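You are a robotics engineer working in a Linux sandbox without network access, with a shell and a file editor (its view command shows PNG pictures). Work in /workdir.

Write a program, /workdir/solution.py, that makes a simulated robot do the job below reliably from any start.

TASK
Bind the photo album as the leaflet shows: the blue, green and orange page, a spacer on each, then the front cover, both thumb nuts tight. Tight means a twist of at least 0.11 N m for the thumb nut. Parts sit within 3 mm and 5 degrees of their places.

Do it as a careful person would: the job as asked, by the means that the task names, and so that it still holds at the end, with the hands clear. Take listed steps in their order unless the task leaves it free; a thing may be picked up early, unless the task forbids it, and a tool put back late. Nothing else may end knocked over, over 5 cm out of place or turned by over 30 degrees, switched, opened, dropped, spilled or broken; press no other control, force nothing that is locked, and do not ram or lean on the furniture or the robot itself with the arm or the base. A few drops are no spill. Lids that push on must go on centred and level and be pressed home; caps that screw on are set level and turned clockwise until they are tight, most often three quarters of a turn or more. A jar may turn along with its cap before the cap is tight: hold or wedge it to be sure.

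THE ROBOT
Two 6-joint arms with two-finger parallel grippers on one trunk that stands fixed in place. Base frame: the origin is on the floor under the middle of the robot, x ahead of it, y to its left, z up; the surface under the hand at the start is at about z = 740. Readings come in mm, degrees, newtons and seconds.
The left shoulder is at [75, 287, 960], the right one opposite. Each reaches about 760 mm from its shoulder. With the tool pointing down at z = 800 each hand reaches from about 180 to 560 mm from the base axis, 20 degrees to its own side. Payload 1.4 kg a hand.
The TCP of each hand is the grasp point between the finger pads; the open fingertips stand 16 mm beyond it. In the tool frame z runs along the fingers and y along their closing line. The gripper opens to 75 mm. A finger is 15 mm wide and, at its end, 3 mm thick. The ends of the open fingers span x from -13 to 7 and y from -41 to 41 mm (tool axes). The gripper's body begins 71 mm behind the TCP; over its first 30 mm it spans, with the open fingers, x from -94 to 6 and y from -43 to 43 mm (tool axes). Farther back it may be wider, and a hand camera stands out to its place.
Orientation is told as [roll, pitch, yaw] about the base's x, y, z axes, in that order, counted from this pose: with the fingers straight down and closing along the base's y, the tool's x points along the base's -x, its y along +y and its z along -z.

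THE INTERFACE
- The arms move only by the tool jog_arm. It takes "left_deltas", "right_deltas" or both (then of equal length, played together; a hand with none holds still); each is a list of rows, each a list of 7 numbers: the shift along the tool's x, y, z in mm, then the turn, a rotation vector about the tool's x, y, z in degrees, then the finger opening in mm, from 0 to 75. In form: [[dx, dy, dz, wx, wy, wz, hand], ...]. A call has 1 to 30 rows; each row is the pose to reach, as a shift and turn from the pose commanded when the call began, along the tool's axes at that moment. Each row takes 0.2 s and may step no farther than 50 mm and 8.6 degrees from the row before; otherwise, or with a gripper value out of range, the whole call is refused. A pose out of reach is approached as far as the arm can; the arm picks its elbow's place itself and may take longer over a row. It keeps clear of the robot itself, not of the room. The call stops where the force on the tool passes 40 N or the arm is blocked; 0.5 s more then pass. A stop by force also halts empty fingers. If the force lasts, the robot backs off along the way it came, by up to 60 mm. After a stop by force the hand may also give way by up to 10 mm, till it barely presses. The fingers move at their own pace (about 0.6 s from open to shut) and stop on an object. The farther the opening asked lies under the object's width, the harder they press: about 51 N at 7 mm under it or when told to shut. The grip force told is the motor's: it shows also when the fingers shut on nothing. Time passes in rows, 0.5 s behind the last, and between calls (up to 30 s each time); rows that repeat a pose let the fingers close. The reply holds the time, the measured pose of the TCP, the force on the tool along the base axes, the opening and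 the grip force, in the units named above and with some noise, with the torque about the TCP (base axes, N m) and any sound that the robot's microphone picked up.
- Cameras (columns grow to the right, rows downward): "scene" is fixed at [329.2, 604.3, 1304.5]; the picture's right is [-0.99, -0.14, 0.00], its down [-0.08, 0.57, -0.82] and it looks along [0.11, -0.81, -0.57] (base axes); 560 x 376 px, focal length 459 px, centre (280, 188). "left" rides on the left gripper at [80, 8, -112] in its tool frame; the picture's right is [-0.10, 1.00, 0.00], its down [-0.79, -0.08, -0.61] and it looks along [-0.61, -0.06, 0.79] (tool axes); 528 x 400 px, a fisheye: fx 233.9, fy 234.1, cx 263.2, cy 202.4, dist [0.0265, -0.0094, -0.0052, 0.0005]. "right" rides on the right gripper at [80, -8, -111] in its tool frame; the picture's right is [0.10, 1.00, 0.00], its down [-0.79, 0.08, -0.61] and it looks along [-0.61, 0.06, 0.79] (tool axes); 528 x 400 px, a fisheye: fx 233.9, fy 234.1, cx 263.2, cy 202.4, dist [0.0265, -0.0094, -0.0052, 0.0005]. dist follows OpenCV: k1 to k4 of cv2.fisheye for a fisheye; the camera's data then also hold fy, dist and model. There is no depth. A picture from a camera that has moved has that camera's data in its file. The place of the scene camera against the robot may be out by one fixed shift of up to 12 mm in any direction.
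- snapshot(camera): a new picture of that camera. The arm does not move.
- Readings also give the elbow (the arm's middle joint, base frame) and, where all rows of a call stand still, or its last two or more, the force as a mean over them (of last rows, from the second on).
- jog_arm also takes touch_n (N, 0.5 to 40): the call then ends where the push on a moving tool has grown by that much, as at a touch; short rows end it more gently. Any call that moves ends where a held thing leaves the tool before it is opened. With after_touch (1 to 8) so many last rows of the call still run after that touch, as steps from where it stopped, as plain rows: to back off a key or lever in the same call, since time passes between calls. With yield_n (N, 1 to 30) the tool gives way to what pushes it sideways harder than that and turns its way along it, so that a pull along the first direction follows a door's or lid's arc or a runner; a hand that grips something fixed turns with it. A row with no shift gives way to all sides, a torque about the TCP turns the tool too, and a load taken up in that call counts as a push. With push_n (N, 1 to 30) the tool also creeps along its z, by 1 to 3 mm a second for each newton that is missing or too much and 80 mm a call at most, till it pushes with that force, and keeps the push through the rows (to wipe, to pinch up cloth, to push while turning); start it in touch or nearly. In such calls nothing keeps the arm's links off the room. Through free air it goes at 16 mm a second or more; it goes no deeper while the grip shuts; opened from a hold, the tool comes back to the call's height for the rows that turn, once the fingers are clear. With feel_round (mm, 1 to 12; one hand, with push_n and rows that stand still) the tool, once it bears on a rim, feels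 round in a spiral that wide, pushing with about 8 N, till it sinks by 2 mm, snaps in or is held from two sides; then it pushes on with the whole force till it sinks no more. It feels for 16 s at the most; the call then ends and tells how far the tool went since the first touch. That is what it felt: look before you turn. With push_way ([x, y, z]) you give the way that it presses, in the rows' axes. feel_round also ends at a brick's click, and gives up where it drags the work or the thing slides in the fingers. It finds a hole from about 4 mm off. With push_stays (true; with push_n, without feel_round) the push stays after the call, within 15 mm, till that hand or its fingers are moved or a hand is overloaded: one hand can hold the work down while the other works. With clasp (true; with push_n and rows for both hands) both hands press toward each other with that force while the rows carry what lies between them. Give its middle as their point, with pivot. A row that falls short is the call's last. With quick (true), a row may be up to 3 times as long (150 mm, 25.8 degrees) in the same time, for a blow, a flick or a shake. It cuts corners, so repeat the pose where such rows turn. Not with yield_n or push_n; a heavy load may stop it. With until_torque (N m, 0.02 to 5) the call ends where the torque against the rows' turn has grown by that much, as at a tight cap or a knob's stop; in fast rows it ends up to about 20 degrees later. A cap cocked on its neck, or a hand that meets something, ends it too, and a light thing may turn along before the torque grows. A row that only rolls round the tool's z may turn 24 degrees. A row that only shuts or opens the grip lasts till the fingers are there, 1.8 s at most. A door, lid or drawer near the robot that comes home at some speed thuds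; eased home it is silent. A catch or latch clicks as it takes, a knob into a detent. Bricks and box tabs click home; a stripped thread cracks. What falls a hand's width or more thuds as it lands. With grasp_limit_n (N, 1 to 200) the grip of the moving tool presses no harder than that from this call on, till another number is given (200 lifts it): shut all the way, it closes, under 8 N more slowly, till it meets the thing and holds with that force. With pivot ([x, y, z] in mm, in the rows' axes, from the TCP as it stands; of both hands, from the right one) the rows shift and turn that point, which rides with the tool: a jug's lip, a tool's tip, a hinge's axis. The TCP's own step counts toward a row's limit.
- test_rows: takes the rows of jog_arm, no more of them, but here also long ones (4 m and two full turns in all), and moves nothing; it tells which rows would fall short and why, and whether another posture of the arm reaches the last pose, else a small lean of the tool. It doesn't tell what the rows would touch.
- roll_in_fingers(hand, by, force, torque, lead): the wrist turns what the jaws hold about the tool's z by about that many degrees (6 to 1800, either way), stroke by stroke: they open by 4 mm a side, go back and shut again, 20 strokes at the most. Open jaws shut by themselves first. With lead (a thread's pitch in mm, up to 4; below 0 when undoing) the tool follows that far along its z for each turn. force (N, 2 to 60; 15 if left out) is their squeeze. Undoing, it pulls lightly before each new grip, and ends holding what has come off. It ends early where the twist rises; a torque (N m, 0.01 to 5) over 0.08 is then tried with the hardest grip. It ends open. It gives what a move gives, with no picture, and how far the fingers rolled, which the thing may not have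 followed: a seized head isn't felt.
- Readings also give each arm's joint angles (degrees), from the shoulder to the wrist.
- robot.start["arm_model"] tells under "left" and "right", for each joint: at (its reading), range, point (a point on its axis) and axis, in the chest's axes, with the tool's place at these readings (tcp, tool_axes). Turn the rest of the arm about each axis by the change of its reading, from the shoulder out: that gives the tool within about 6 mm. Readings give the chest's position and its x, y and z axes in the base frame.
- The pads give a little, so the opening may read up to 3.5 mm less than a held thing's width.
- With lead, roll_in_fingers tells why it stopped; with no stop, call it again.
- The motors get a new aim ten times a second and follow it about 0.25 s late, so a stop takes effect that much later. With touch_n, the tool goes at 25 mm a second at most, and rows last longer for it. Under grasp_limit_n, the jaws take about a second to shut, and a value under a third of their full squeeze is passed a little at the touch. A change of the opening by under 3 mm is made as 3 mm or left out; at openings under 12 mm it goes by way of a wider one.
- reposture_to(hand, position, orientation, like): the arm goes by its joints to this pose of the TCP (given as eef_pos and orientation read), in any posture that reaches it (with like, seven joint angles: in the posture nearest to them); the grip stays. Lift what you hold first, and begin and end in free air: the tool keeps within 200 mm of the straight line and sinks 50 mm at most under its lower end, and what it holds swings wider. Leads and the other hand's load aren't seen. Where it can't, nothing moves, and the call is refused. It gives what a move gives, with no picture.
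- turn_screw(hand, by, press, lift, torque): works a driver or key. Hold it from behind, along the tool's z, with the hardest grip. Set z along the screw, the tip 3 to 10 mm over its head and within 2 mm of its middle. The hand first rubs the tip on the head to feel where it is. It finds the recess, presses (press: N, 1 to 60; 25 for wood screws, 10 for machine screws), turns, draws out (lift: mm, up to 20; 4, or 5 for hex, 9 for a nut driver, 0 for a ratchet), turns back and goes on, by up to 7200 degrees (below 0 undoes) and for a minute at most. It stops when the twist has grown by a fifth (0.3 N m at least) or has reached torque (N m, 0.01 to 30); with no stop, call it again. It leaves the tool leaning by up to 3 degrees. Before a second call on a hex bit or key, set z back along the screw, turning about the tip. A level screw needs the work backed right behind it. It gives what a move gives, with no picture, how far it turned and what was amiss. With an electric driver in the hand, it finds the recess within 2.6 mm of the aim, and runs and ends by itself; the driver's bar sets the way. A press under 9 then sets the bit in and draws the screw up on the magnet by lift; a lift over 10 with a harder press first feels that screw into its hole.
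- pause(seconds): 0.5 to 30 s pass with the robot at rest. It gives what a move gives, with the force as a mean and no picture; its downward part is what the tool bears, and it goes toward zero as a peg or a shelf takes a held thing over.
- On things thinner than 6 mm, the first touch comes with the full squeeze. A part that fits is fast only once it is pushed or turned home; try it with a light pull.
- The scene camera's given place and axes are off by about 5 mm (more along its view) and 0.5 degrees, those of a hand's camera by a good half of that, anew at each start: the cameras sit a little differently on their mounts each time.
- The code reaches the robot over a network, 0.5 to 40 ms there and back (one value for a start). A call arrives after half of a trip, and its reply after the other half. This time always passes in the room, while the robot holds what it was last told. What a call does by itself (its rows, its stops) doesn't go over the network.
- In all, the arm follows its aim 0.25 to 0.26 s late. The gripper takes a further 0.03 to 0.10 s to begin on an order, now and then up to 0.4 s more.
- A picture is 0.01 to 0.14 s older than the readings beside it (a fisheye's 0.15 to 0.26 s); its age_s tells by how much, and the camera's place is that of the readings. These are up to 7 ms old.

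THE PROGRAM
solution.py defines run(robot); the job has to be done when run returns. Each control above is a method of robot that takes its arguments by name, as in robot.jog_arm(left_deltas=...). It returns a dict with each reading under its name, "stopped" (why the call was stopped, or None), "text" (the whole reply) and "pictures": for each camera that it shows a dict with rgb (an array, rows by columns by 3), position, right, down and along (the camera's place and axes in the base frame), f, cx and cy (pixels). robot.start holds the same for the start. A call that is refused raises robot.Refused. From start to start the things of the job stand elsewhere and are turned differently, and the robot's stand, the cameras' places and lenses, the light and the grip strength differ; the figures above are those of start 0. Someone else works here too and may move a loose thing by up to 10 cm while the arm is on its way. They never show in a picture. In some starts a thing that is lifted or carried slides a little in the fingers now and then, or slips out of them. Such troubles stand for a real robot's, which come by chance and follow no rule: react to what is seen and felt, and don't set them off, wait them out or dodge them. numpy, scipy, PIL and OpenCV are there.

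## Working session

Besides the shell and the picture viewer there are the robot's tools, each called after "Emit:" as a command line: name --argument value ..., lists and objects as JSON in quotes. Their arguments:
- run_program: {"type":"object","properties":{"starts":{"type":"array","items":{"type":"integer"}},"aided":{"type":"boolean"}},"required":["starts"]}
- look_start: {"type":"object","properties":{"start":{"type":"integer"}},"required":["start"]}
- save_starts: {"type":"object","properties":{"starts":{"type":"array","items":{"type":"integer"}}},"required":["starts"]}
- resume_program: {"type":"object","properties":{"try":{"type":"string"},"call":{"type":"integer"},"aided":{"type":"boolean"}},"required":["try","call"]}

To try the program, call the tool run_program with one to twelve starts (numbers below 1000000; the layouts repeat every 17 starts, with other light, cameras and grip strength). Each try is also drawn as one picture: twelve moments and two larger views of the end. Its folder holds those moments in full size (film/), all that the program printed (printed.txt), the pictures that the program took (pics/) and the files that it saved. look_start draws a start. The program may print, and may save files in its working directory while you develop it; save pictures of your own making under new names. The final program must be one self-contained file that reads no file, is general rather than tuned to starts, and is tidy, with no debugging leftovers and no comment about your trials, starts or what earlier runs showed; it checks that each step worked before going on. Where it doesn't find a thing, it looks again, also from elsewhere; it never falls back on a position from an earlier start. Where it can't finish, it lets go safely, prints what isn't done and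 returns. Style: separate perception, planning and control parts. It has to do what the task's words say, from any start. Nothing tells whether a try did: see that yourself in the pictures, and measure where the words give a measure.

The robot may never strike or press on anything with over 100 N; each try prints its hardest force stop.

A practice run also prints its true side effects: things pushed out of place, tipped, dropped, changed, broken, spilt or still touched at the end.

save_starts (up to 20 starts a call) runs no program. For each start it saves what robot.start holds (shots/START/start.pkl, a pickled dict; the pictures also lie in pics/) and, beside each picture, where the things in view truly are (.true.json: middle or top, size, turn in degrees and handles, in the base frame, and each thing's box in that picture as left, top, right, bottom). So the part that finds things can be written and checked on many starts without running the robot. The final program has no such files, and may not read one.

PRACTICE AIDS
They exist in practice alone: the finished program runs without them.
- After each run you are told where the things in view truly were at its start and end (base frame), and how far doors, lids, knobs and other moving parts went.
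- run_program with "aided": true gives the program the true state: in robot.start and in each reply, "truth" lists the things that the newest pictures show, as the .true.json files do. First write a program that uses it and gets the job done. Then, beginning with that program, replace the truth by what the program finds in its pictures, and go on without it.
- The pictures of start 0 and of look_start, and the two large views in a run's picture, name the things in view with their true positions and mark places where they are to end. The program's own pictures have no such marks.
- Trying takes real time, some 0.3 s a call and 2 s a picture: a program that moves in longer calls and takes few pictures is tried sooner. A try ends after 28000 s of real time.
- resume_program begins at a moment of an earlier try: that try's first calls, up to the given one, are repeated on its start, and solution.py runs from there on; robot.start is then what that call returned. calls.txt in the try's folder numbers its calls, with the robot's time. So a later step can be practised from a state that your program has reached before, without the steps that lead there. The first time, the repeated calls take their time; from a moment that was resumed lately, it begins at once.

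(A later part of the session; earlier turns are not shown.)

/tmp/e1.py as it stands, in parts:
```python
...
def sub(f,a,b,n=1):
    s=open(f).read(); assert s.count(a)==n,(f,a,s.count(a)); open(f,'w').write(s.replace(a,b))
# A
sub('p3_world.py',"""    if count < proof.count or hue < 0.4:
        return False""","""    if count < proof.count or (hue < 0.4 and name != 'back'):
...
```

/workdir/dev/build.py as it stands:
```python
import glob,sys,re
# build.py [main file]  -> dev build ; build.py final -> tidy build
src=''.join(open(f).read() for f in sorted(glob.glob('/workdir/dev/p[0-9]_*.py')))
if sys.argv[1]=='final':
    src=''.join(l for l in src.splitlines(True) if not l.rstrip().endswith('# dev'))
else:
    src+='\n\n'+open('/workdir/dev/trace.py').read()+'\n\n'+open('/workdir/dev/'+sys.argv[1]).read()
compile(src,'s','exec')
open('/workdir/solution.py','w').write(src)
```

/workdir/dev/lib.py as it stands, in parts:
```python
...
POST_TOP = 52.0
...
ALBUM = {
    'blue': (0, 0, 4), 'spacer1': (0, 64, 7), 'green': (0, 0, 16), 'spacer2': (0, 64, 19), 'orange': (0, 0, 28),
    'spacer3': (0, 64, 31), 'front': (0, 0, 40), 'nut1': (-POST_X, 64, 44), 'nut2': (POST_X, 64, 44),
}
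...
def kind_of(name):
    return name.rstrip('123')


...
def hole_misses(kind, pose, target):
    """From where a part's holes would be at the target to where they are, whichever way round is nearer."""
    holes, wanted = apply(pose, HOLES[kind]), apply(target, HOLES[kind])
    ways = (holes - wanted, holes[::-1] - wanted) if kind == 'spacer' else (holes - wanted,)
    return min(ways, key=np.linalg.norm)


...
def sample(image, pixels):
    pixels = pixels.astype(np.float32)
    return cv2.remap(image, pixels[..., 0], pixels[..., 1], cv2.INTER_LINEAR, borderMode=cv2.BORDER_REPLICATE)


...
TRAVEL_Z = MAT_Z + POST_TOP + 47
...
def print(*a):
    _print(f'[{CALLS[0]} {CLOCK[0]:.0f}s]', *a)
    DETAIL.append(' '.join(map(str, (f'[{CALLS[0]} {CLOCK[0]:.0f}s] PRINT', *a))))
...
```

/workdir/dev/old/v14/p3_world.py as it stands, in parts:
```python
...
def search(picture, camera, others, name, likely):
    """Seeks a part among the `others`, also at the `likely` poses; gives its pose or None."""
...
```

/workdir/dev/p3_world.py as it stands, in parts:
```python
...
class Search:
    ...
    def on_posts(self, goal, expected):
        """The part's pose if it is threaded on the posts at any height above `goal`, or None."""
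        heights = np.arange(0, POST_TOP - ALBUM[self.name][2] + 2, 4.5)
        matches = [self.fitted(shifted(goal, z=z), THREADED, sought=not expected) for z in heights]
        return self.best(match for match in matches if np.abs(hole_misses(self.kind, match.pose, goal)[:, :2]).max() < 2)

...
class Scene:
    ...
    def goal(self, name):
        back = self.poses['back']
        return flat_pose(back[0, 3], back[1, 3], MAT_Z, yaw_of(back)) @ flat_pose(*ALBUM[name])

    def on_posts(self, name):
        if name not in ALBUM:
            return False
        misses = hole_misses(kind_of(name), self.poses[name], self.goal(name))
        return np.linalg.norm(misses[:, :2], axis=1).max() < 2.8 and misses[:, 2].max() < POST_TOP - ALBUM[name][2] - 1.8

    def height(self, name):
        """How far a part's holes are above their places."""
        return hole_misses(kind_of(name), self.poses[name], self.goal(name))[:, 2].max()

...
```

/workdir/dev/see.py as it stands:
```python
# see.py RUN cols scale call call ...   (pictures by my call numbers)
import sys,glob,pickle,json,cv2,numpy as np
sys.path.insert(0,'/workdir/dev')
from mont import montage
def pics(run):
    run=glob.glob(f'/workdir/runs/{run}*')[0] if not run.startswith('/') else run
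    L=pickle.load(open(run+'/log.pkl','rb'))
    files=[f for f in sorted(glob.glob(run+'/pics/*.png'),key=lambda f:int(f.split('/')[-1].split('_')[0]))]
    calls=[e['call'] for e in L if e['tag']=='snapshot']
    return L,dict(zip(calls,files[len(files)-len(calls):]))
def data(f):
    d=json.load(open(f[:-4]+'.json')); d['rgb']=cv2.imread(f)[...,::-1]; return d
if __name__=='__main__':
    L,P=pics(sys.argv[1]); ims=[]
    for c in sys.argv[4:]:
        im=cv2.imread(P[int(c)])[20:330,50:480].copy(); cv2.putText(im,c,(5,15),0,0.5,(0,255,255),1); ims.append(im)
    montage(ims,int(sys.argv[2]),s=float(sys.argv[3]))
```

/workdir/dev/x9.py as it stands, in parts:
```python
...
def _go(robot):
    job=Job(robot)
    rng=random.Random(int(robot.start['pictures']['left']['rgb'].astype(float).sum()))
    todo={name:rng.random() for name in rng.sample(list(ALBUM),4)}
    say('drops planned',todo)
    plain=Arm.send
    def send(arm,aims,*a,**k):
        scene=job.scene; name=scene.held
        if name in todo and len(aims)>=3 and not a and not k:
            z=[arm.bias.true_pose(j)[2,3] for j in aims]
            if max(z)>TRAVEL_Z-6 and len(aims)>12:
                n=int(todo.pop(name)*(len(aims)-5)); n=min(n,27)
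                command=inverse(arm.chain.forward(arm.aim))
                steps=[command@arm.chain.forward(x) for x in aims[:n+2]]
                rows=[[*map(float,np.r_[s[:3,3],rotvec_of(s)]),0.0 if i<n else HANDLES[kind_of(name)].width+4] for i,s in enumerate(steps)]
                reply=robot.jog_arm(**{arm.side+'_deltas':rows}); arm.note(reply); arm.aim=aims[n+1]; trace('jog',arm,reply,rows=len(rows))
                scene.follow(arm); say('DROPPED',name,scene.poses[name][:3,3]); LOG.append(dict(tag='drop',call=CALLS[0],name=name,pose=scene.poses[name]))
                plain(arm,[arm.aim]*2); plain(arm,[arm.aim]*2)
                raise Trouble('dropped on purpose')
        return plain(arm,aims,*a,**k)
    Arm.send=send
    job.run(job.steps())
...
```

```bash
cd /workdir; awk '/^\[268 /{f=1} /^\[325 /{f=0} f' runs/019_start174/detail.txt | grep -v "candidate\|settled" | cut -c1-250 | head -64
```

```text
[268 560s]   look l cam [-0.  -0.1  0.   0.3 -0.1  0.1] room 760 0.71
[268 560s] found nut1 [343.87 -42.57 793.22] -2.81 0.0 moved [ -3.11 -58.64 -38.73  -0.09  -0.22 -54.27]
[268 560s] carry left 0.2 direct [342.07  39.67 793.  ] -2.97 lean 0.0 heading -2.81 -2.97
[270 570s]   look l cam [-0.6  0.6 -1.1  0.1  0.2 -0.2] room 820 0.69 | nut1 [-1.  -0.8 -0.   0.   0.   0. ] [49.    0.55  0.98  0.64] 
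[270 570s] grasp miss [ 1.16  1.19 -1.65  0.27  0.28 -0.3 ]
[272 574s]   look l cam [ 0.3  0.  -0.1 -0.   0.   0.1] room 783 0.65 | nut1 [-0.3 -0.1 -0.   0.   0.  -0. ] [49.    0.54  0.98  0.62] 
[272 574s] grasp miss [-0.06  0.44  0.47 -0.29  0.05 -0.03]
[273 576s] closed 18.6
[274 576s]   look l cam [ 0.6  0.3  0.  -0.  -0.  -0. ] room 753 0.65
[277 583s]   look l cam [-0.6 -0.6  1.9 -0.2  0.1 -0. ] room 817 0.7 | back [ 0.  -0.2  0.   0.   0.   0.1] [51.    0.88  0.92  0.86]  | nut1 [ 0.5 -0.1  0.   0.   0.  -0. ] [28.    0.58  0.96  0.8 ] 
[279 587s]   look l cam [ 0.2 -0.3  0.2  0.1 -0.  -0. ] room 704 0.69 | nut1 [ 0.1 -0.  -0.   0.   0.   0. ] [29.    0.56  0.96  0.8 ] 
[279 587s] holes [-0.23 -0.08  4.62] slid [ 0.  0.  0.  0.  0. -0.]
[281 589s]   look l cam [-0.1 -0.3  0.3 -0.   0.   0.1] room 689 0.67 | nut1 [ 0.4 -0.1  0.   0.   0.   0. ] [29.    0.58  0.94  0.74] 
[281 589s] in [-0.69  0.3  -1.45]
[283 595s]   look l cam [ 0.2  0.4  0.3 -0.1  0.1 -0.1] room 684 0.69 | nut1 [ 0.3 -0.1 -0.   0.   0.  -0. ] [28.    0.58  0.95  0.76] 
[283 595s] in after wiggle [-0.66  1.32 -0.86]
[286 602s]   look l cam [-0.1 -0.4 -0.7  0.2 -0.2  0.2] room 827 0.67 | back [ 0.   0.3  0.  -0.   0.   0.1] [54.    0.71  0.92  0.85]  | nut1 [ 0.3 -0.1 -0.   0.   0.   0. ] [28.    0.58  0.95  0.79] 
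[288 605s]   look l cam [-0.5 -0.1 -0.4 -0.  -0.1 -0.1] room 716 0.67 | nut1 [-0.1 -0.  -0.   0.  -0.   0. ] [29.    0.51  0.95  0.7 ] 
[288 605s] holes [ 0.87 -0.76  4.92] slid [ 0.  0.  0.  0.  0. -0.]
[290 609s]   look l cam [ 0.1  0.2 -0.2 -0.  -0.   0. ] room 707 0.67 | nut1 [ 0.  0. -0.  0.  0. -0.] [29.    0.58  0.95  0.76] 
[290 609s] holes [ 0.15 -0.03  4.89] slid [ 0.  0.  0.  0.  0. -0.]
[292 612s]   look l cam [ 0.5  0.6  0.7 -0.1  0.   0. ] room 697 0.67 | nut1 [ 0. -0. -0.  0.  0. -0.] [29.    0.58  0.95  0.75] 
[292 612s] in [ 0.14 -0.1   4.8 ]
[294 618s]   look l cam [-0.5 -0.2 -0.3  0.1  0.2 -0.1] room 695 0.67 | nut1 [ 0. -0. -0.  0.  0. -0.] [29.    0.57  0.94  0.74] 
[294 618s] in after wiggle [ 0.22 -0.35  4.86]
[297 624s]   look l cam [ 0.2 -0.3 -0.5  0.  -0.2  0.1] room 816 0.68 | back [ 0.1  0.3  0.  -0.   0.  -0. ] [59.    0.71  0.92  0.85]  | nut1 [ 0.2 -0.1  0.   0.   0.   0. ] [29.    0.58  0.95  0.78] 
[299 628s]   look l cam [-0.3 -0.5 -0.1  0.2  0.   0.3] room 704 0.68 | nut1 [ 0. -0. -0. -0.  0. -0.] [29.    0.57  0.95  0.75] 
[299 628s] holes [ 0.4  -0.75  4.82] slid [ 0.  0.  0.  0.  0. -0.]
[301 631s]   look l cam [ 0.   0.5  0.  -0.1 -0.1 -0.2] room 715 0.67 | nut1 [-0.  -0.1 -0.   0.   0.   0. ] [29.    0.52  0.95  0.77] 
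[301 631s] holes [0.58 0.18 4.67] slid [ 0.  0.  0.  0.  0. -0.]
[303 634s]   look l cam [-0.1  0.2  0.8 -0.  -0.   0. ] room 703 0.67 | nut1 [ 0.  -0.1 -0.   0.   0.  -0. ] [29.    0.54  0.95  0.78] 
[303 634s] in [0.58 0.06 4.81]
[305 640s]   look l cam [ 0.6  0.4 -0.3  0.   0.2 -0.1] room 701 0.68 | nut1 [-0.  -0.1 -0.   0.   0.  -0. ] [29.    0.55  0.95  0.77] 
[305 640s] in after wiggle [ 0.74 -0.2   4.76]
[305 640s] PRINT Trying to put on nut1: nut1 does not go on
[312 653s]   look l cam [ 0.5  0.6  0.1 -0.4 -0.2  0.2] room 823 0.69 | nut1 [ 0.4  0.4 -0.   0.   0.  -0. ] [47.    0.72  0.98  0.92] 
[313 654s] ===== put on nut1
[313 654s] carry left 0.06 direct [342.1   40.06 793.  ] -2.86 lean 0.0 heading -2.81 -2.86
[315 659s]   look l cam [-0.4 -0.3 -0.2  0.1  0.1 -0.2] room 693 0.64 | nut1 [ 0.8 -0.  -0.   0.  -0.   0. ] [48.    0.71  0.98  0.92] 
[315 659s] grasp miss [-2.6   0.44 -0.86  0.41  0.24  0.03]
[317 663s]   look l cam [ 0.3 -0.9  0.3 -0.2 -0.4  0.4] room 692 0.6 | nut1 [-0.  0. -0. -0.  0.  0.] [49.    0.75  0.97  0.92] 
[317 663s] grasp miss [ 0.88  0.72 -0.21 -0.27 -0.29  0.17]
[318 664s] closed 18.6
[319 664s]   look l cam [ 0.1  0.6 -0.7  0.2  0.3 -0.4] room 695 0.59
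[322 672s]   look l cam [-0.8 -0.3  0.1  0.1  0.2 -0.1] room 811 0.68 | back [ 0.1  0.1  0.  -0.   0.   0. ] [52.    0.72  0.92  0.84]  | nut1 [ 0.1 -0.1 -0.   0.   0.  -0. ] [29.    0.71  0.95  0.78] 
[324 675s]   look l cam [-0.1 -0.  -0.   0.1 -0.  -0. ] room 696 0.67 | nut1 [ 0.1 -0.1  0.   0.   0.   0. ] [29.    0.63  0.95  0.76] 
[324 675s] holes [ 0.06 -0.19  3.2 ] slid [ 0.  0.  0.  0. -0. -0.]
[326 678s]   look l cam [ 0.2 -0.1  0.2 -0.   0.   0. ] room 699 0.71 | nut1 [-0.1 -0.1 -0.   0.  -0.  -0. ] [29.    0.67  0.95  0.77] 
[326 678s] in [-0.77  1.35  0.04]
[328 684s]   look l cam [-0.  -0.4  0.1 -0.1  0.   0. ] room 694 0.68 | nut1 [ 0.1 -0.1 -0.   0.   0.  -0. ] [29.    0.68  0.95  0.77] 
[328 684s] in after wiggle [-0.71  0.86  0.16]
[331 690s]   look l cam [ 0.1  0.3 -0.8  0.1 -0.   0.1] room 774 0.55 | back [ 0.   0.3 -0.  -0.   0.   0.1] [51.    0.32  0.8   0.56] UNSEEN | nut1 [ 0.  -0.1 -0.   0.   0.   0. ] [29.    0.69  0.94  0.71] 
[333 694s]   look l cam [-0.2 -0.2  0.4  0.1 -0.  -0.1] room 681 0.68 | nut1 [ 0.  -0.1 -0.   0.   0.   0. ] [29.    0.68  0.94  0.74] 
[333 694s] holes [-2.19  2.88  2.88] slid [ 0.  0.  0.  0. -0. -0.]
[335 698s]   look l cam [-0.6  0.3 -0.5  0.  -0.1 -0.1] room 673 0.69 | nut1 [-0.  -0.1 -0.   0.   0.   0. ] [29.    0.67  0.95  0.77] 
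[335 698s] holes [-0.93  1.62  1.  ] slid [ 0.  0.  0.  0. -0. -0.]
[337 702s]   look l cam [ 0.   0.2 -0.7  0.  -0.   0.1] room 665 0.67 | nut1 [-0.  -0.1 -0.   0.   0.   0. ] [29.    0.65  0.94  0.77] 
[337 702s] holes [-0.18  0.23  0.99] slid [ 0.  0.  0.  0. -0. -0.]
[339 704s]   look l cam [ 0.  -0.4  0.9  0.   0.1 -0. ] room 675 0.68 | nut1 [-0.1 -0.1 -0.   0.  -0.  -0. ] [29.    0.69  0.96  0.79] 
[339 704s] in [-1.38  0.44 -2.22]
[343 712s]   look l cam [ 0.4  0.4 -1.3 -0.3  0.2 -0. ] room 645 0.61 | nut1 [-0.   0.  -0.2 -0.  -0.   0. ] [48.    0.39  0.98  0.77]  | back [-0.1 -0.  -0.   0.  -0.   0. ] [32.    0.61  0.87  0.66] 
[343 712s] placed [0.13 0.08 3.85]
[343 712s] checkpoint
[343 712s] ===== tighten nut1
```

```bash
cd /workdir/dev; cat > t61.py <<'E'
# t61.py RUN word a b : truth of things along the calls
from ana import *
L,P=pics(sys.argv[1]); word=sys.argv[2]; a,b=map(int,sys.argv[3:5])
for i,e in enumerate(L):
    if a<=e['call']<=b and e['tag']=='jog':
        T=e['reply'].get('truth',[]); bk=[t for t in T if 'back' in t['name']]
        print(e['call'],e['pose'][:3,3].round(1),round(e['opening'],1),e['reply'][e['side']+'_wrist_force'],[(t['centre'],t['foot_top_z'],t['tilt']) for t in T if word in t['name'] and t['centre'][2]>770],[(t['centre'],t['yaw']) for t in bk])
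E
python t61.py 019_start174 nut 268 343 | cut -c1-200
```

```text
[0 0s] 269 [346.3 -42.7 836. ] 37.5 [0.8, -0.4, 0.7] [([337.0, -40.0, 798.0], [792.0, 804.0], 1)] [([364.0, -21.0, 775.0], -90.0)]
[0 0s] 271 [343.6 -43.2 812. ] 37.5 [1.5, -2.2, -0.7] [([337.0, -40.0, 798.0], [792.0, 804.0], 1)] [([364.0, -21.0, 775.0], -90.0)]
[0 0s] 273 [343.5 -42.9 811.1] 18.6 [-0.4, 1.4, -0.6] [([337.0, -40.0, 798.0], [792.0, 804.0], 0)] [([364.0, -21.0, 775.0], -90.0)]
[0 0s] 275 [345.2 -43.4 849.6] 18.6 [0.7, 0.0, -0.1] [([338.0, -40.0, 836.0], [830.0, 842.0], 0)] [([364.0, -21.0, 775.0], -90.0)]
[0 0s] 276 [360.   38.7 829.1] 18.6 [0.7, -0.9, 0.6] [([348.0, 42.0, 817.0], [811.0, 823.0], 0)] [([364.0, -21.0, 775.0], -90.0)]
[0 0s] 278 [342.9  39.5 823.3] 18.6 [0.4, 0.8, -0.6] [([332.0, 43.0, 810.0], [804.0, 816.0], 0)] [([364.0, -21.0, 775.0], -90.0)]
[0 0s] 280 [342.9  40.  817.2] 18.6 [0.3, 0.5, 2.6] [([332.0, 43.0, 803.0], [797.0, 809.0], 0)] [([364.0, -21.0, 775.0], -90.0)]
[0 0s] 282 [343.   40.8 818. ] 18.6 [-0.9, 0.5, 0.7] [([332.0, 44.0, 804.0], [798.0, 810.0], 0)] [([364.0, -20.0, 775.0], -90.0)]
[0 0s] 284 [343.3  39.9 849.3] 18.6 [-0.3, -0.6, -0.3] [([332.0, 43.0, 835.0], [829.0, 841.0], 0)] [([363.0, -19.0, 777.0], -90.0)]
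[0 0s] 285 [360.4  39.  828.1] 18.6 [-0.4, 0.3, 0.1] [([350.0, 44.0, 814.0], [808.0, 820.0], 0)] [([363.0, -19.0, 777.0], -90.0)]
[0 0s] 287 [344.5  39.2 824.1] 18.6 [0.3, -0.2, 2.7] [([333.0, 42.0, 810.0], [804.0, 817.0], 1)] [([363.0, -19.0, 777.0], -90.0)]
[0 0s] 289 [343.3  39.6 823.9] 18.6 [0.4, -0.8, 1.6] [([332.0, 43.0, 810.0], [804.0, 817.0], 1)] [([363.0, -19.0, 777.0], -90.0)]
[0 0s] 291 [343.1  39.4 823. ] 18.6 [0.4, 0.9, 5.3] [([332.0, 43.0, 810.0], [804.0, 817.0], 1)] [([363.0, -19.0, 777.0], -90.0)]
[0 0s] 293 [344.6  39.8 824.4] 18.6 [0.2, -0.1, 2.5] [([332.0, 43.0, 810.0], [804.0, 817.0], 1)] [([363.0, -19.0, 777.0], -90.0)]
[0 0s] 295 [344.2  39.3 848.4] 18.6 [-0.1, 0.1, -0.9] [([334.0, 42.0, 835.0], [828.0, 841.0], 1)] [([363.0, -19.0, 777.0], -90.0)]
[0 0s] 296 [360.1  40.9 825.6] 18.6 [-0.8, 0.6, 0.7] [([349.0, 45.0, 812.0], [806.0, 818.0], 0)] [([363.0, -19.0, 777.0], -90.0)]
[0 0s] 298 [344.1  39.2 823.9] 18.6 [0.9, -1.3, -0.1] [([333.0, 43.0, 810.0], [804.0, 817.0], 0)] [([363.0, -19.0, 777.0], -90.0)]
[0 0s] 300 [343.9  40.3 823.5] 18.6 [-0.8, -0.5, 2.3] [([333.0, 44.0, 810.0], [804.0, 817.0], 0)] [([363.0, -19.0, 777.0], -90.0)]
[0 0s] 302 [344.1  40.  822.9] 18.6 [0.1, 0.5, 5.7] [([333.0, 44.0, 810.0], [804.0, 817.0], 0)] [([363.0, -19.0, 777.0], -90.0)]
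[0 0s] 304 [344.   39.7 824.2] 18.6 [0.1, -0.7, 5.0] [([333.0, 43.0, 810.0], [804.0, 817.0], 1)] [([363.0, -19.0, 777.0], -90.0)]
[0 0s] 306 [344.2  40.  823.6] 18.6 [0.0, 0.0, 4.8] [([333.0, 43.0, 810.0], [804.0, 817.0], 1)] [([363.0, -19.0, 777.0], -90.0)]
[0 0s] 307 [345.7  39.2 848.1] 18.6 [0.7, 0.4, 0.0] [([335.0, 42.0, 834.0], [828.0, 840.0], 1)] [([363.0, -19.0, 777.0], -90.0)]
[0 0s] 308 [349.   91.5 774. ] 18.6 [0.0, 0.3, -0.6] [] [([363.0, -19.0, 777.0], -90.0)]
[0 0s] 309 [348.3  92.1 767.8] 18.6 [-0.5, -0.2, 2.6] [] [([363.0, -19.0, 777.0], -90.0)]
[0 0s] 310 [347.8  92.6 766.2] 33.8 [-1.2, 0.4, 1.0] [] [([363.0, -19.0, 777.0], -90.0)]
[0 0s] 311 [349.2  91.4 849.3] 33.8 [-0.8, 0.1, 0.1] [] [([363.0, -19.0, 777.0], -90.0)]
[0 0s] 313 [350.6  92.  851.2] 45.8 [1.4, -0.5, 0.0] [] [([363.0, -19.0, 777.0], -90.0)]
[0 0s] 314 [347.9  92.6 791.6] 37.7 [-0.5, 0.0, 0.4] [] [([363.0, -19.0, 777.0], -90.0)]
[0 0s] 316 [349.6  93.1 766. ] 37.7 [-0.6, 0.5, 0.1] [] [([363.0, -19.0, 777.0], -90.0)]
[0 0s] 318 [351.2  92.1 767.1] 18.6 [-0.4, -0.1, 0.5] [] [([363.0, -19.0, 777.0], -90.0)]
[0 0s] 320 [353.   91.7 849.2] 18.6 [-0.8, 0.5, 0.2] [([337.0, 95.0, 838.0], [832.0, 844.0], 1)] [([363.0, -19.0, 777.0], -90.0)]
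[0 0s] 321 [360.9  38.8 828.5] 18.6 [0.1, -0.4, -1.2] [([347.0, 43.0, 817.0], [811.0, 823.0], 0)] [([363.0, -19.0, 777.0], -90.0)]
[0 0s] 323 [344.1  39.7 821.1] 18.6 [-0.5, -0.1, -1.1] [([331.0, 43.0, 810.0], [804.0, 816.0], 0)] [([363.0, -19.0, 777.0], -90.0)]
[0 0s] 325 [343.3  41.5 817.8] 18.6 [0.5, -1.0, 4.5] [([330.0, 45.0, 807.0], [801.0, 813.0], 0)] [([363.0, -19.0, 778.0], -90.0)]
[0 0s] 327 [343.6  41.4 818. ] 18.6 [-3.7, 0.9, 0.7] [([331.0, 44.0, 807.0], [801.0, 813.0], 1)] [([364.0, -19.0, 777.0], -90.0)]
[0 0s] 329 [341.   43.9 842.9] 18.6 [0.0, 0.5, -2.0] [([328.0, 48.0, 831.0], [824.0, 837.0], 2)] [([362.0, -14.0, 799.0], -89.0)]
[0 0s] 330 [358.7  43.6 823.5] 18.6 [-0.7, 0.8, -1.1] [([346.0, 49.0, 812.0], [805.0, 818.0], 2)] [([380.0, -14.0, 781.0], -89.0)]
[0 0s] 332 [342.3  42.8 820.4] 18.6 [-0.3, 0.7, -0.8] [([329.0, 47.0, 810.0], [803.0, 816.0], 1)] [([364.0, -16.0, 780.0], -88.0)]
[0 0s] 334 [343.6  41.4 819.3] 18.6 [-0.5, -0.3, -0.7] [([330.0, 45.0, 808.0], [802.0, 814.0], 1)] [([365.0, -18.0, 779.0], -88.0)]
[0 0s] 336 [343.8  39.9 819.6] 18.6 [0.1, 0.3, -1.2] [([331.0, 44.0, 808.0], [802.0, 814.0], 1)] [([366.0, -19.0, 779.0], -88.0)]
[0 0s] 338 [343.1  40.9 815. ] 18.6 [-0.6, -0.4, 1.1] [([330.0, 44.0, 805.0], [798.0, 811.0], 2)] [([366.0, -19.0, 777.0], -88.0)]
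[0 0s] 340 [341.7  38.6 818. ] 18.6 [-0.6, -0.4, -0.7] [([331.0, 45.0, 806.0], [800.0, 812.0], 1)] [([366.0, -18.0, 778.0], -89.0)]
[0 0s] 341 [342.5  37.8 817.7] 33.8 [1.9, -1.0, 0.1] [([330.0, 45.0, 804.0], [798.0, 811.0], 2)] [([365.0, -18.0, 777.0], -89.0)]
[0 0s] 342 [346.5  32.3 852.1] 33.8 [-0.6, -0.3, -0.6] [([330.0, 45.0, 804.0], [798.0, 811.0], 2)] [([365.0, -18.0, 777.0], -89.0)]
```

```bash
cd /workdir/dev; cat > t62.py <<'E'
# nut threading: estimated height against truth
from ana import *
import re
for run in sorted(glob.glob('/workdir/runs/0*')):
    if run.split('/')[-1]<sys.argv[1] or not glob.glob(run+'/detail.txt') or not glob.glob(run+'/log.pkl'): continue
    L=pickle.load(open(run+'/log.pkl','rb')); step=''
    out=[]
    for l in open(run+'/detail.txt'):
        if '=====' in l: step=l.split('=====')[1].strip()
        m=re.match(r'\[(\d+) \d+s\] (in|in after wiggle) \[(.*)\]',l)
        if m and 'nut' in step:
            call=int(m.group(1)); v=np.array(m.group(3).split(),float)
            js=[e for e in L if e['tag']=='jog' and e['call']<call]
            e=js[-1]; T=e['reply'].get('truth',[])
            bk=[t for t in T if 'back' in t['name']]; nuts=[t for t in T if 'nut' in t['name'] and t['centre'][2]>790]
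            if not bk or not nuts: out.append(f'{v[2]:.1f}/?'); continue
            n=sorted(nuts,key=lambda t:t['centre'][0])[0 if '1' in step else -1]
            out.append(('w' if 'after' in m.group(2) else '')+f"{v[2]:.1f}/{n['foot_top_z'][0]-801:.0f}({np.hypot(*v[:2]):.1f},F{e['reply'][e['side']+'_wrist_force'][2]:.0f})")
    print(run.split('/')[-1],' '.join(out))
E
python t62.py 015
```

```text
[0 0s] 015_start170 -2.1/-4(0.9,F3) -3.2/-3(0.8,F0)
[0 0s] 015_start173 -3.5/-3(0.4,F-1) 0.5/0(2.1,F3) w0.6/0(3.0,F0) -3.1/-3(0.5,F-1)
[0 0s] 015_start174 -2.5/-4(1.1,F3) -3.2/-4(0.4,F2)
[0 0s] 015_start175 -2.1/-4(0.9,F2) -3.2/-4(0.7,F2)
[0 0s] 015_start176 -2.6/-4(1.4,F2) -2.9/-4(0.6,F3)
[0 0s] 015_start177 -3.7/-4(0.9,F1) -2.9/-4(0.5,F2)
[0 0s] 015_start178 
[0 0s] 015_start179 -3.6/-3(0.1,F-1) -2.7/-4(0.3,F3)
[0 0s] 015_start181 
[0 0s] 015_start182 -2.8/-3(0.6,F1) -2.9/-4(0.8,F3)
[0 0s] 015_start184 
[0 0s] 015_start186 -2.0/-3(0.8,F1) -3.6/-4(1.1,F1)
[0 0s] 016_start1 
[0 0s] 017_start0 
[0 0s] 017_start102 
[0 0s] 017_start105 
[0 0s] 017_start109 
[0 0s] 017_start110 
[0 0s] 017_start19 
[0 0s] 017_start2 
[0 0s] 017_start36 
[0 0s] 018_start173 -3.6/-4(0.7,F1) 0.6/0(1.0,F5) w-2.7/-3(1.8,F-1)
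[0 0s] 018_start178 -3.2/-4(0.6,F2) -3.0/-4(0.4,F3)
[0 0s] 018_start179 -3.2/-4(0.5,F2) -2.8/-3(0.9,F-0)
[0 0s] 018_start181 0.4/0(1.2,F2) w0.4/0(2.0,F0) -3.0/-4(0.7,F3) 0.6/0(0.5,F5) w0.6/0(3.5,F2) 0.6/0(0.6,F3) w0.6/0(2.1,F1) 0.5/0(0.7,F2) w-3.0/-3(1.6,F-0)
[0 0s] 018_start184 -2.1/-4(1.1,F3) -3.2/-3(1.5,F1)
[0 0s] 018_start186 -1.7/-4(0.7,F2) w-1.8/-4(1.5,F0) 0.4/0(1.0,F4) w-3.3/-4(1.4,F0)
[0 0s] 019_start102 
[0 0s] 019_start105 0.1/0(1.3,F4) w-3.8/-3(1.1,F1)
[0 0s] 019_start170 -2.9/-3(0.8,F0)
[0 0s] 019_start174 -1.4/-4(0.8,F3) w-0.9/-3(1.5,F1) 4.8/3(0.2,F5) w4.9/3(0.4,F2) 4.8/3(0.6,F6) w4.8/3(0.8,F5) 0.0/0(1.6,F4) w0.2/0(1.1,F1) -2.2/-3(1.4,F1) 1.9/3(0.6,F4) w2.0/3(2.6,F2) 1.9/3(0.4,F4) w-1.8/-1(2.7,F1) -2.0/-3(3.1,F2) w-2.0/-3(1.9,F1)
[0 0s] 019_start175 
[0 0s] 019_start176 
[0 0s] 019_start177 -4.1/-3(0.7,F0) 0.6/0(0.9,F4) w-3.0/-3(1.6,F-1)
[0 0s] 019_start182 
```

```bash
cd /workdir; grep -h "holes" runs/01[589]_*/detail.txt | python -c "
import sys,re,numpy as np
v=np.array([[float(x) for x in re.search(r'slid \[(.*)\]',l).group(1).split()] for l in sys.stdin])
v=v[np.abs(v).max(1)>0]
np.set_printoptions(precision=2,suppress=True)
print(len(v),v.mean(0),v.std(0),np.abs(v).max(0))
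"; grep -h "CAUGHT" runs/01[589]_*/detail.txt | awk '{print $4}' | sort | uniq -c; awk '/^\[401 /{f=1} f' runs/019_start174/detail.txt | grep -v "candidate\|settled\|stroke\|look" | cut -c1-150 | head -50; cd dev; python t61.py 019_start174 nut 530 540 | cut -c1-220
```

```text
342 [-0.08  0.01  0.11  0.01  0.13 -0.03] [0.18 0.07 0.22 0.15 0.2  0.21] [0.6  0.25 0.7  0.44 0.67 0.89]
     82 1
      5 2
      2 3
      1 4
[401 844s] found nut2 [ 372.62 -329.6   749.01] -2.81 0.05 moved [-9.69 -8.82  0.01 -0.   -0.05 -0.  ]
[401 844s] carry right 1.36 direct [407.91  36.87 793.  ] 27.19 lean 14.0 heading -2.81 27.19
[403 856s] grasp miss [ 0.06  1.79  4.82 -0.45  0.39  0.22]
[405 860s] grasp miss [-1.57  0.25  0.2   0.12  0.39  0.13]
[407 864s] grasp miss [-0.5  -0.64  0.47 -0.27 -0.11 -0.02]
[408 865s] closed 17.7
[415 880s] holes [1.1  1.19 2.03] slid [ 0.  0.  0.  0. -0.  0.]
[417 884s] holes [-0.7   0.51  2.05] slid [ 0.  0.  0.  0. -0.  0.]
[419 888s] holes [ 1.17 -0.06  2.05] slid [ 0.  0.  0.  0. -0.  0.]
[421 893s] holes [-0.39  0.53  2.04] slid [ 0.  0.  0.  0. -0.  0.]
[423 896s] in [-0.22  0.55  1.94]
[425 901s] in after wiggle [1.98 1.62 1.99]
[430 912s] holes [0.73 0.4  2.06] slid [ 0.  0.  0.  0. -0.  0.]
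[432 916s] holes [ 0.07 -0.43  2.41] slid [ 0.  0.  0.  0. -0.  0.]
[434 919s] in [ 0.27 -0.25  1.9 ]
[436 925s] in after wiggle [ 2.69  0.31 -1.81]
[440 934s] placed [ 0.03 -0.02  7.5 ]
[440 934s] ===== put on nut2
[440 934s] carry left 0.16 direct [407.91  36.87 793.  ] 27.19 lean 0.0 heading -2.81 -2.81
[444 948s] grasp miss [-3.21 -2.95  1.99 -0.97  0.11  0.18]
[446 952s] grasp miss [ 0.22 -0.63  1.55 -0.32 -0.2   0.03]
[448 956s] grasp miss [-0.74 -0.96 -1.46 -0.05  0.26  0.07]
[449 958s] closed 18.6
[455 968s] holes [11.54 -3.62  8.22] slid [0. 0. 0. 0. 0. 0.]
[457 972s] holes [-2.06  1.9   1.24] slid [0. 0. 0. 0. 0. 0.]
[459 976s] holes [-3.64  1.82  0.81] slid [0. 0. 0. 0. 0. 0.]
[461 981s] holes [-3.73  0.94 -0.77] slid [0. 0. 0. 0. 0. 0.]
[463 983s] in [-2.93  1.1  -1.97]
[465 989s] in after wiggle [-1.87  0.31 -2.03]
[469 997s] placed [-0.01 -0.01  4.44]
[469 997s] checkpoint
[469 997s] ===== tighten nut2
[469 997s] turning left 0 45 -135
[472 1008s] grasp miss [-5.48 -1.51 -0.32 -0.16  1.03 -0.13]
[474 1012s] grasp miss [-1.49  0.45  0.47 -0.06  0.01 -0.44]
[476 1016s] grasp miss [-0.41 -0.31  0.32 -0.   -0.02  0.15]
[485 1026s] loose [0. 0.] [0.01 0.03 0.07 0.06 0.07 0.03]
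[507 1097s] STOP stopped in row 12 (left hand): the torque grew by the amount asked; the commanded pose is now the measured one [408.39  38.26 814.76]
[517 1110s] tight [0. 0.] [ 0.04 -0.02  0.09  0.17  0.18  0.25]
[520 1113s] nut True 2022.92 [0.03 0.   0.96]
[520 1113s] checkpoint
[520 1113s] ===== try nut1 once more
[520 1113s] turning left 0 45 -135
[522 1120s] grasp miss [-1.4  -2.82  1.06  0.08  0.24 -0.14]
[524 1124s] grasp miss [ 1.09 -2.35  0.97 -0.07 -0.38 -0.11]
[526 1127s] grasp miss [ 1.4  -1.96  2.07 -0.03 -0.42  0.19]
[528 1131s] grasp miss [-0.26 -0.04 -0.71 -0.18  0.12 -0.21]
[533 1137s] tight [0.03 0.03] [0.19 0.25]
[536 1140s] nut True 2100.06 [0.02 0.04 0.78]
[536 1140s] checkpoint
[0 0s] 530 [345.4  39.  814.6] 38.4 [-0.6, 0.6, -0.6] [([332.0, 44.0, 799.0], [793.0, 805.0], 0), ([398.0, 43.0, 799.0], [793.0, 805.0], 0)] [([364.0, -20.0, 775.0], -91.0)]
[0 0s] 531 [342.8  41.  814.7] 17.7 [-0.9, 1.0, -0.5] [([331.0, 44.0, 799.0], [793.0, 805.0], 0), ([397.0, 44.0, 799.0], [793.0, 805.0], 0)] [([364.0, -20.0, 775.0], -90.0)]
[0 0s] 532 [343.3  41.1 814.6] 17.5 [-1.6, 2.8, 1.2] [([332.0, 44.0, 799.0], [793.0, 805.0], 0), ([398.0, 43.0, 799.0], [793.0, 805.0], 0)] [([364.0, -20.0, 775.0], -91.0)]
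[0 0s] 533 [343.4  40.7 814.7] 17.5 [-1.9, 1.0, 1.0] [([332.0, 44.0, 799.0], [793.0, 805.0], 0), ([398.0, 43.0, 799.0], [793.0, 805.0], 0)] [([364.0, -20.0, 775.0], -91.0)]
[0 0s] 534 [343.6  40.5 814.3] 32.4 [0.3, 0.1, 0.5] [([332.0, 44.0, 799.0], [793.0, 805.0], 0), ([398.0, 43.0, 799.0], [793.0, 805.0], 0)] [([364.0, -20.0, 775.0], -91.0)]
[0 0s] 535 [345.5  39.4 849.2] 32.4 [0.0, -0.6, -0.6] [([332.0, 44.0, 799.0], [793.0, 805.0], 0), ([398.0, 43.0, 799.0], [793.0, 805.0], 0)] [([364.0, -20.0, 775.0], -91.0)]
[0 0s] 537 [264.5 401.2 959.1] 32.4 [-0.5, -0.5, -0.9] [([332.0, 44.0, 799.0], [793.0, 805.0], 0), ([398.0, 43.0, 799.0], [793.0, 805.0], 0)] [([364.0, -20.0, 775.0], -91.0)]
```

```bash
cd /workdir/dev; cat > /tmp/e3.py <<'E'
exec(open('/tmp/e1.py').read().split('# A')[0])
sub('p3_world.py','''    def on_posts(self, name):
        if name not in ALBUM:
            return False
        misses = hole_misses(kind_of(name), self.poses[name], self.goal(name))
        return np.linalg.norm(misses[:, :2], axis=1).max() < 2.8 and misses[:, 2].max() < POST_TOP - ALBUM[name][2] - 1.8
''','''    def on_posts(self, name):
        """Whether a part is threaded on. A nut goes on only a little way, and cannot stand on a tip by itself."""
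        if name not in ALBUM:
            return False
        misses = hole_misses(kind_of(name), self.poses[name], self.goal(name))
        depth = POST_TOP - ALBUM[name][2] - misses[:, 2].max()
        least = 1.8 if kind_of(name) != 'nut' else 0.8 if name == self.held else -3.0
        return np.linalg.norm(misses[:, :2], axis=1).max() < 2.8 and depth > least
''')
sub('x9.py',"rng.sample(list(ALBUM),4)}","rng.sample(list(ALBUM),3)}; early={n:rng.random()<0.5 for n in todo}")
sub('x9.py',"if max(z)>TRAVEL_Z-6 and len(aims)>12:","if max(z)>TRAVEL_Z-6 and len(aims)>(6 if early[name] else 12):")
sub('x9.py',"n=int(todo.pop(name)*(len(aims)-5)); n=min(n,27)","n=int((todo.pop(name)*0.6+0.4 if early[name] else todo.pop(name))*(len(aims)-3)); n=min(n,27)")
E
python /tmp/e3.py; python build.py x9.py; cat > sumr.sh <<'E'
#!/bin/bash
# sumr.sh RUN : the program's messages per start
for d in /workdir/runs/$1_*; do echo "## $(basename $d) caught=$(grep -c CAUGHT $d/detail.txt) wig=$(grep -c 'after wiggle' $d/detail.txt) slid=$(grep -c SLID $d/detail.txt)"; grep 'PRINT\|Traceback\|Error' $d/detail.txt | sed 's/ [0-9]*s\] PRINT/]/; s/Trying to //; s/dropped on purpose/DROP/' | cut -c1-${2:-110} | tr '\n' ';'; echo; done
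E
chmod +x sumr.sh
```

```text
(no output)
```

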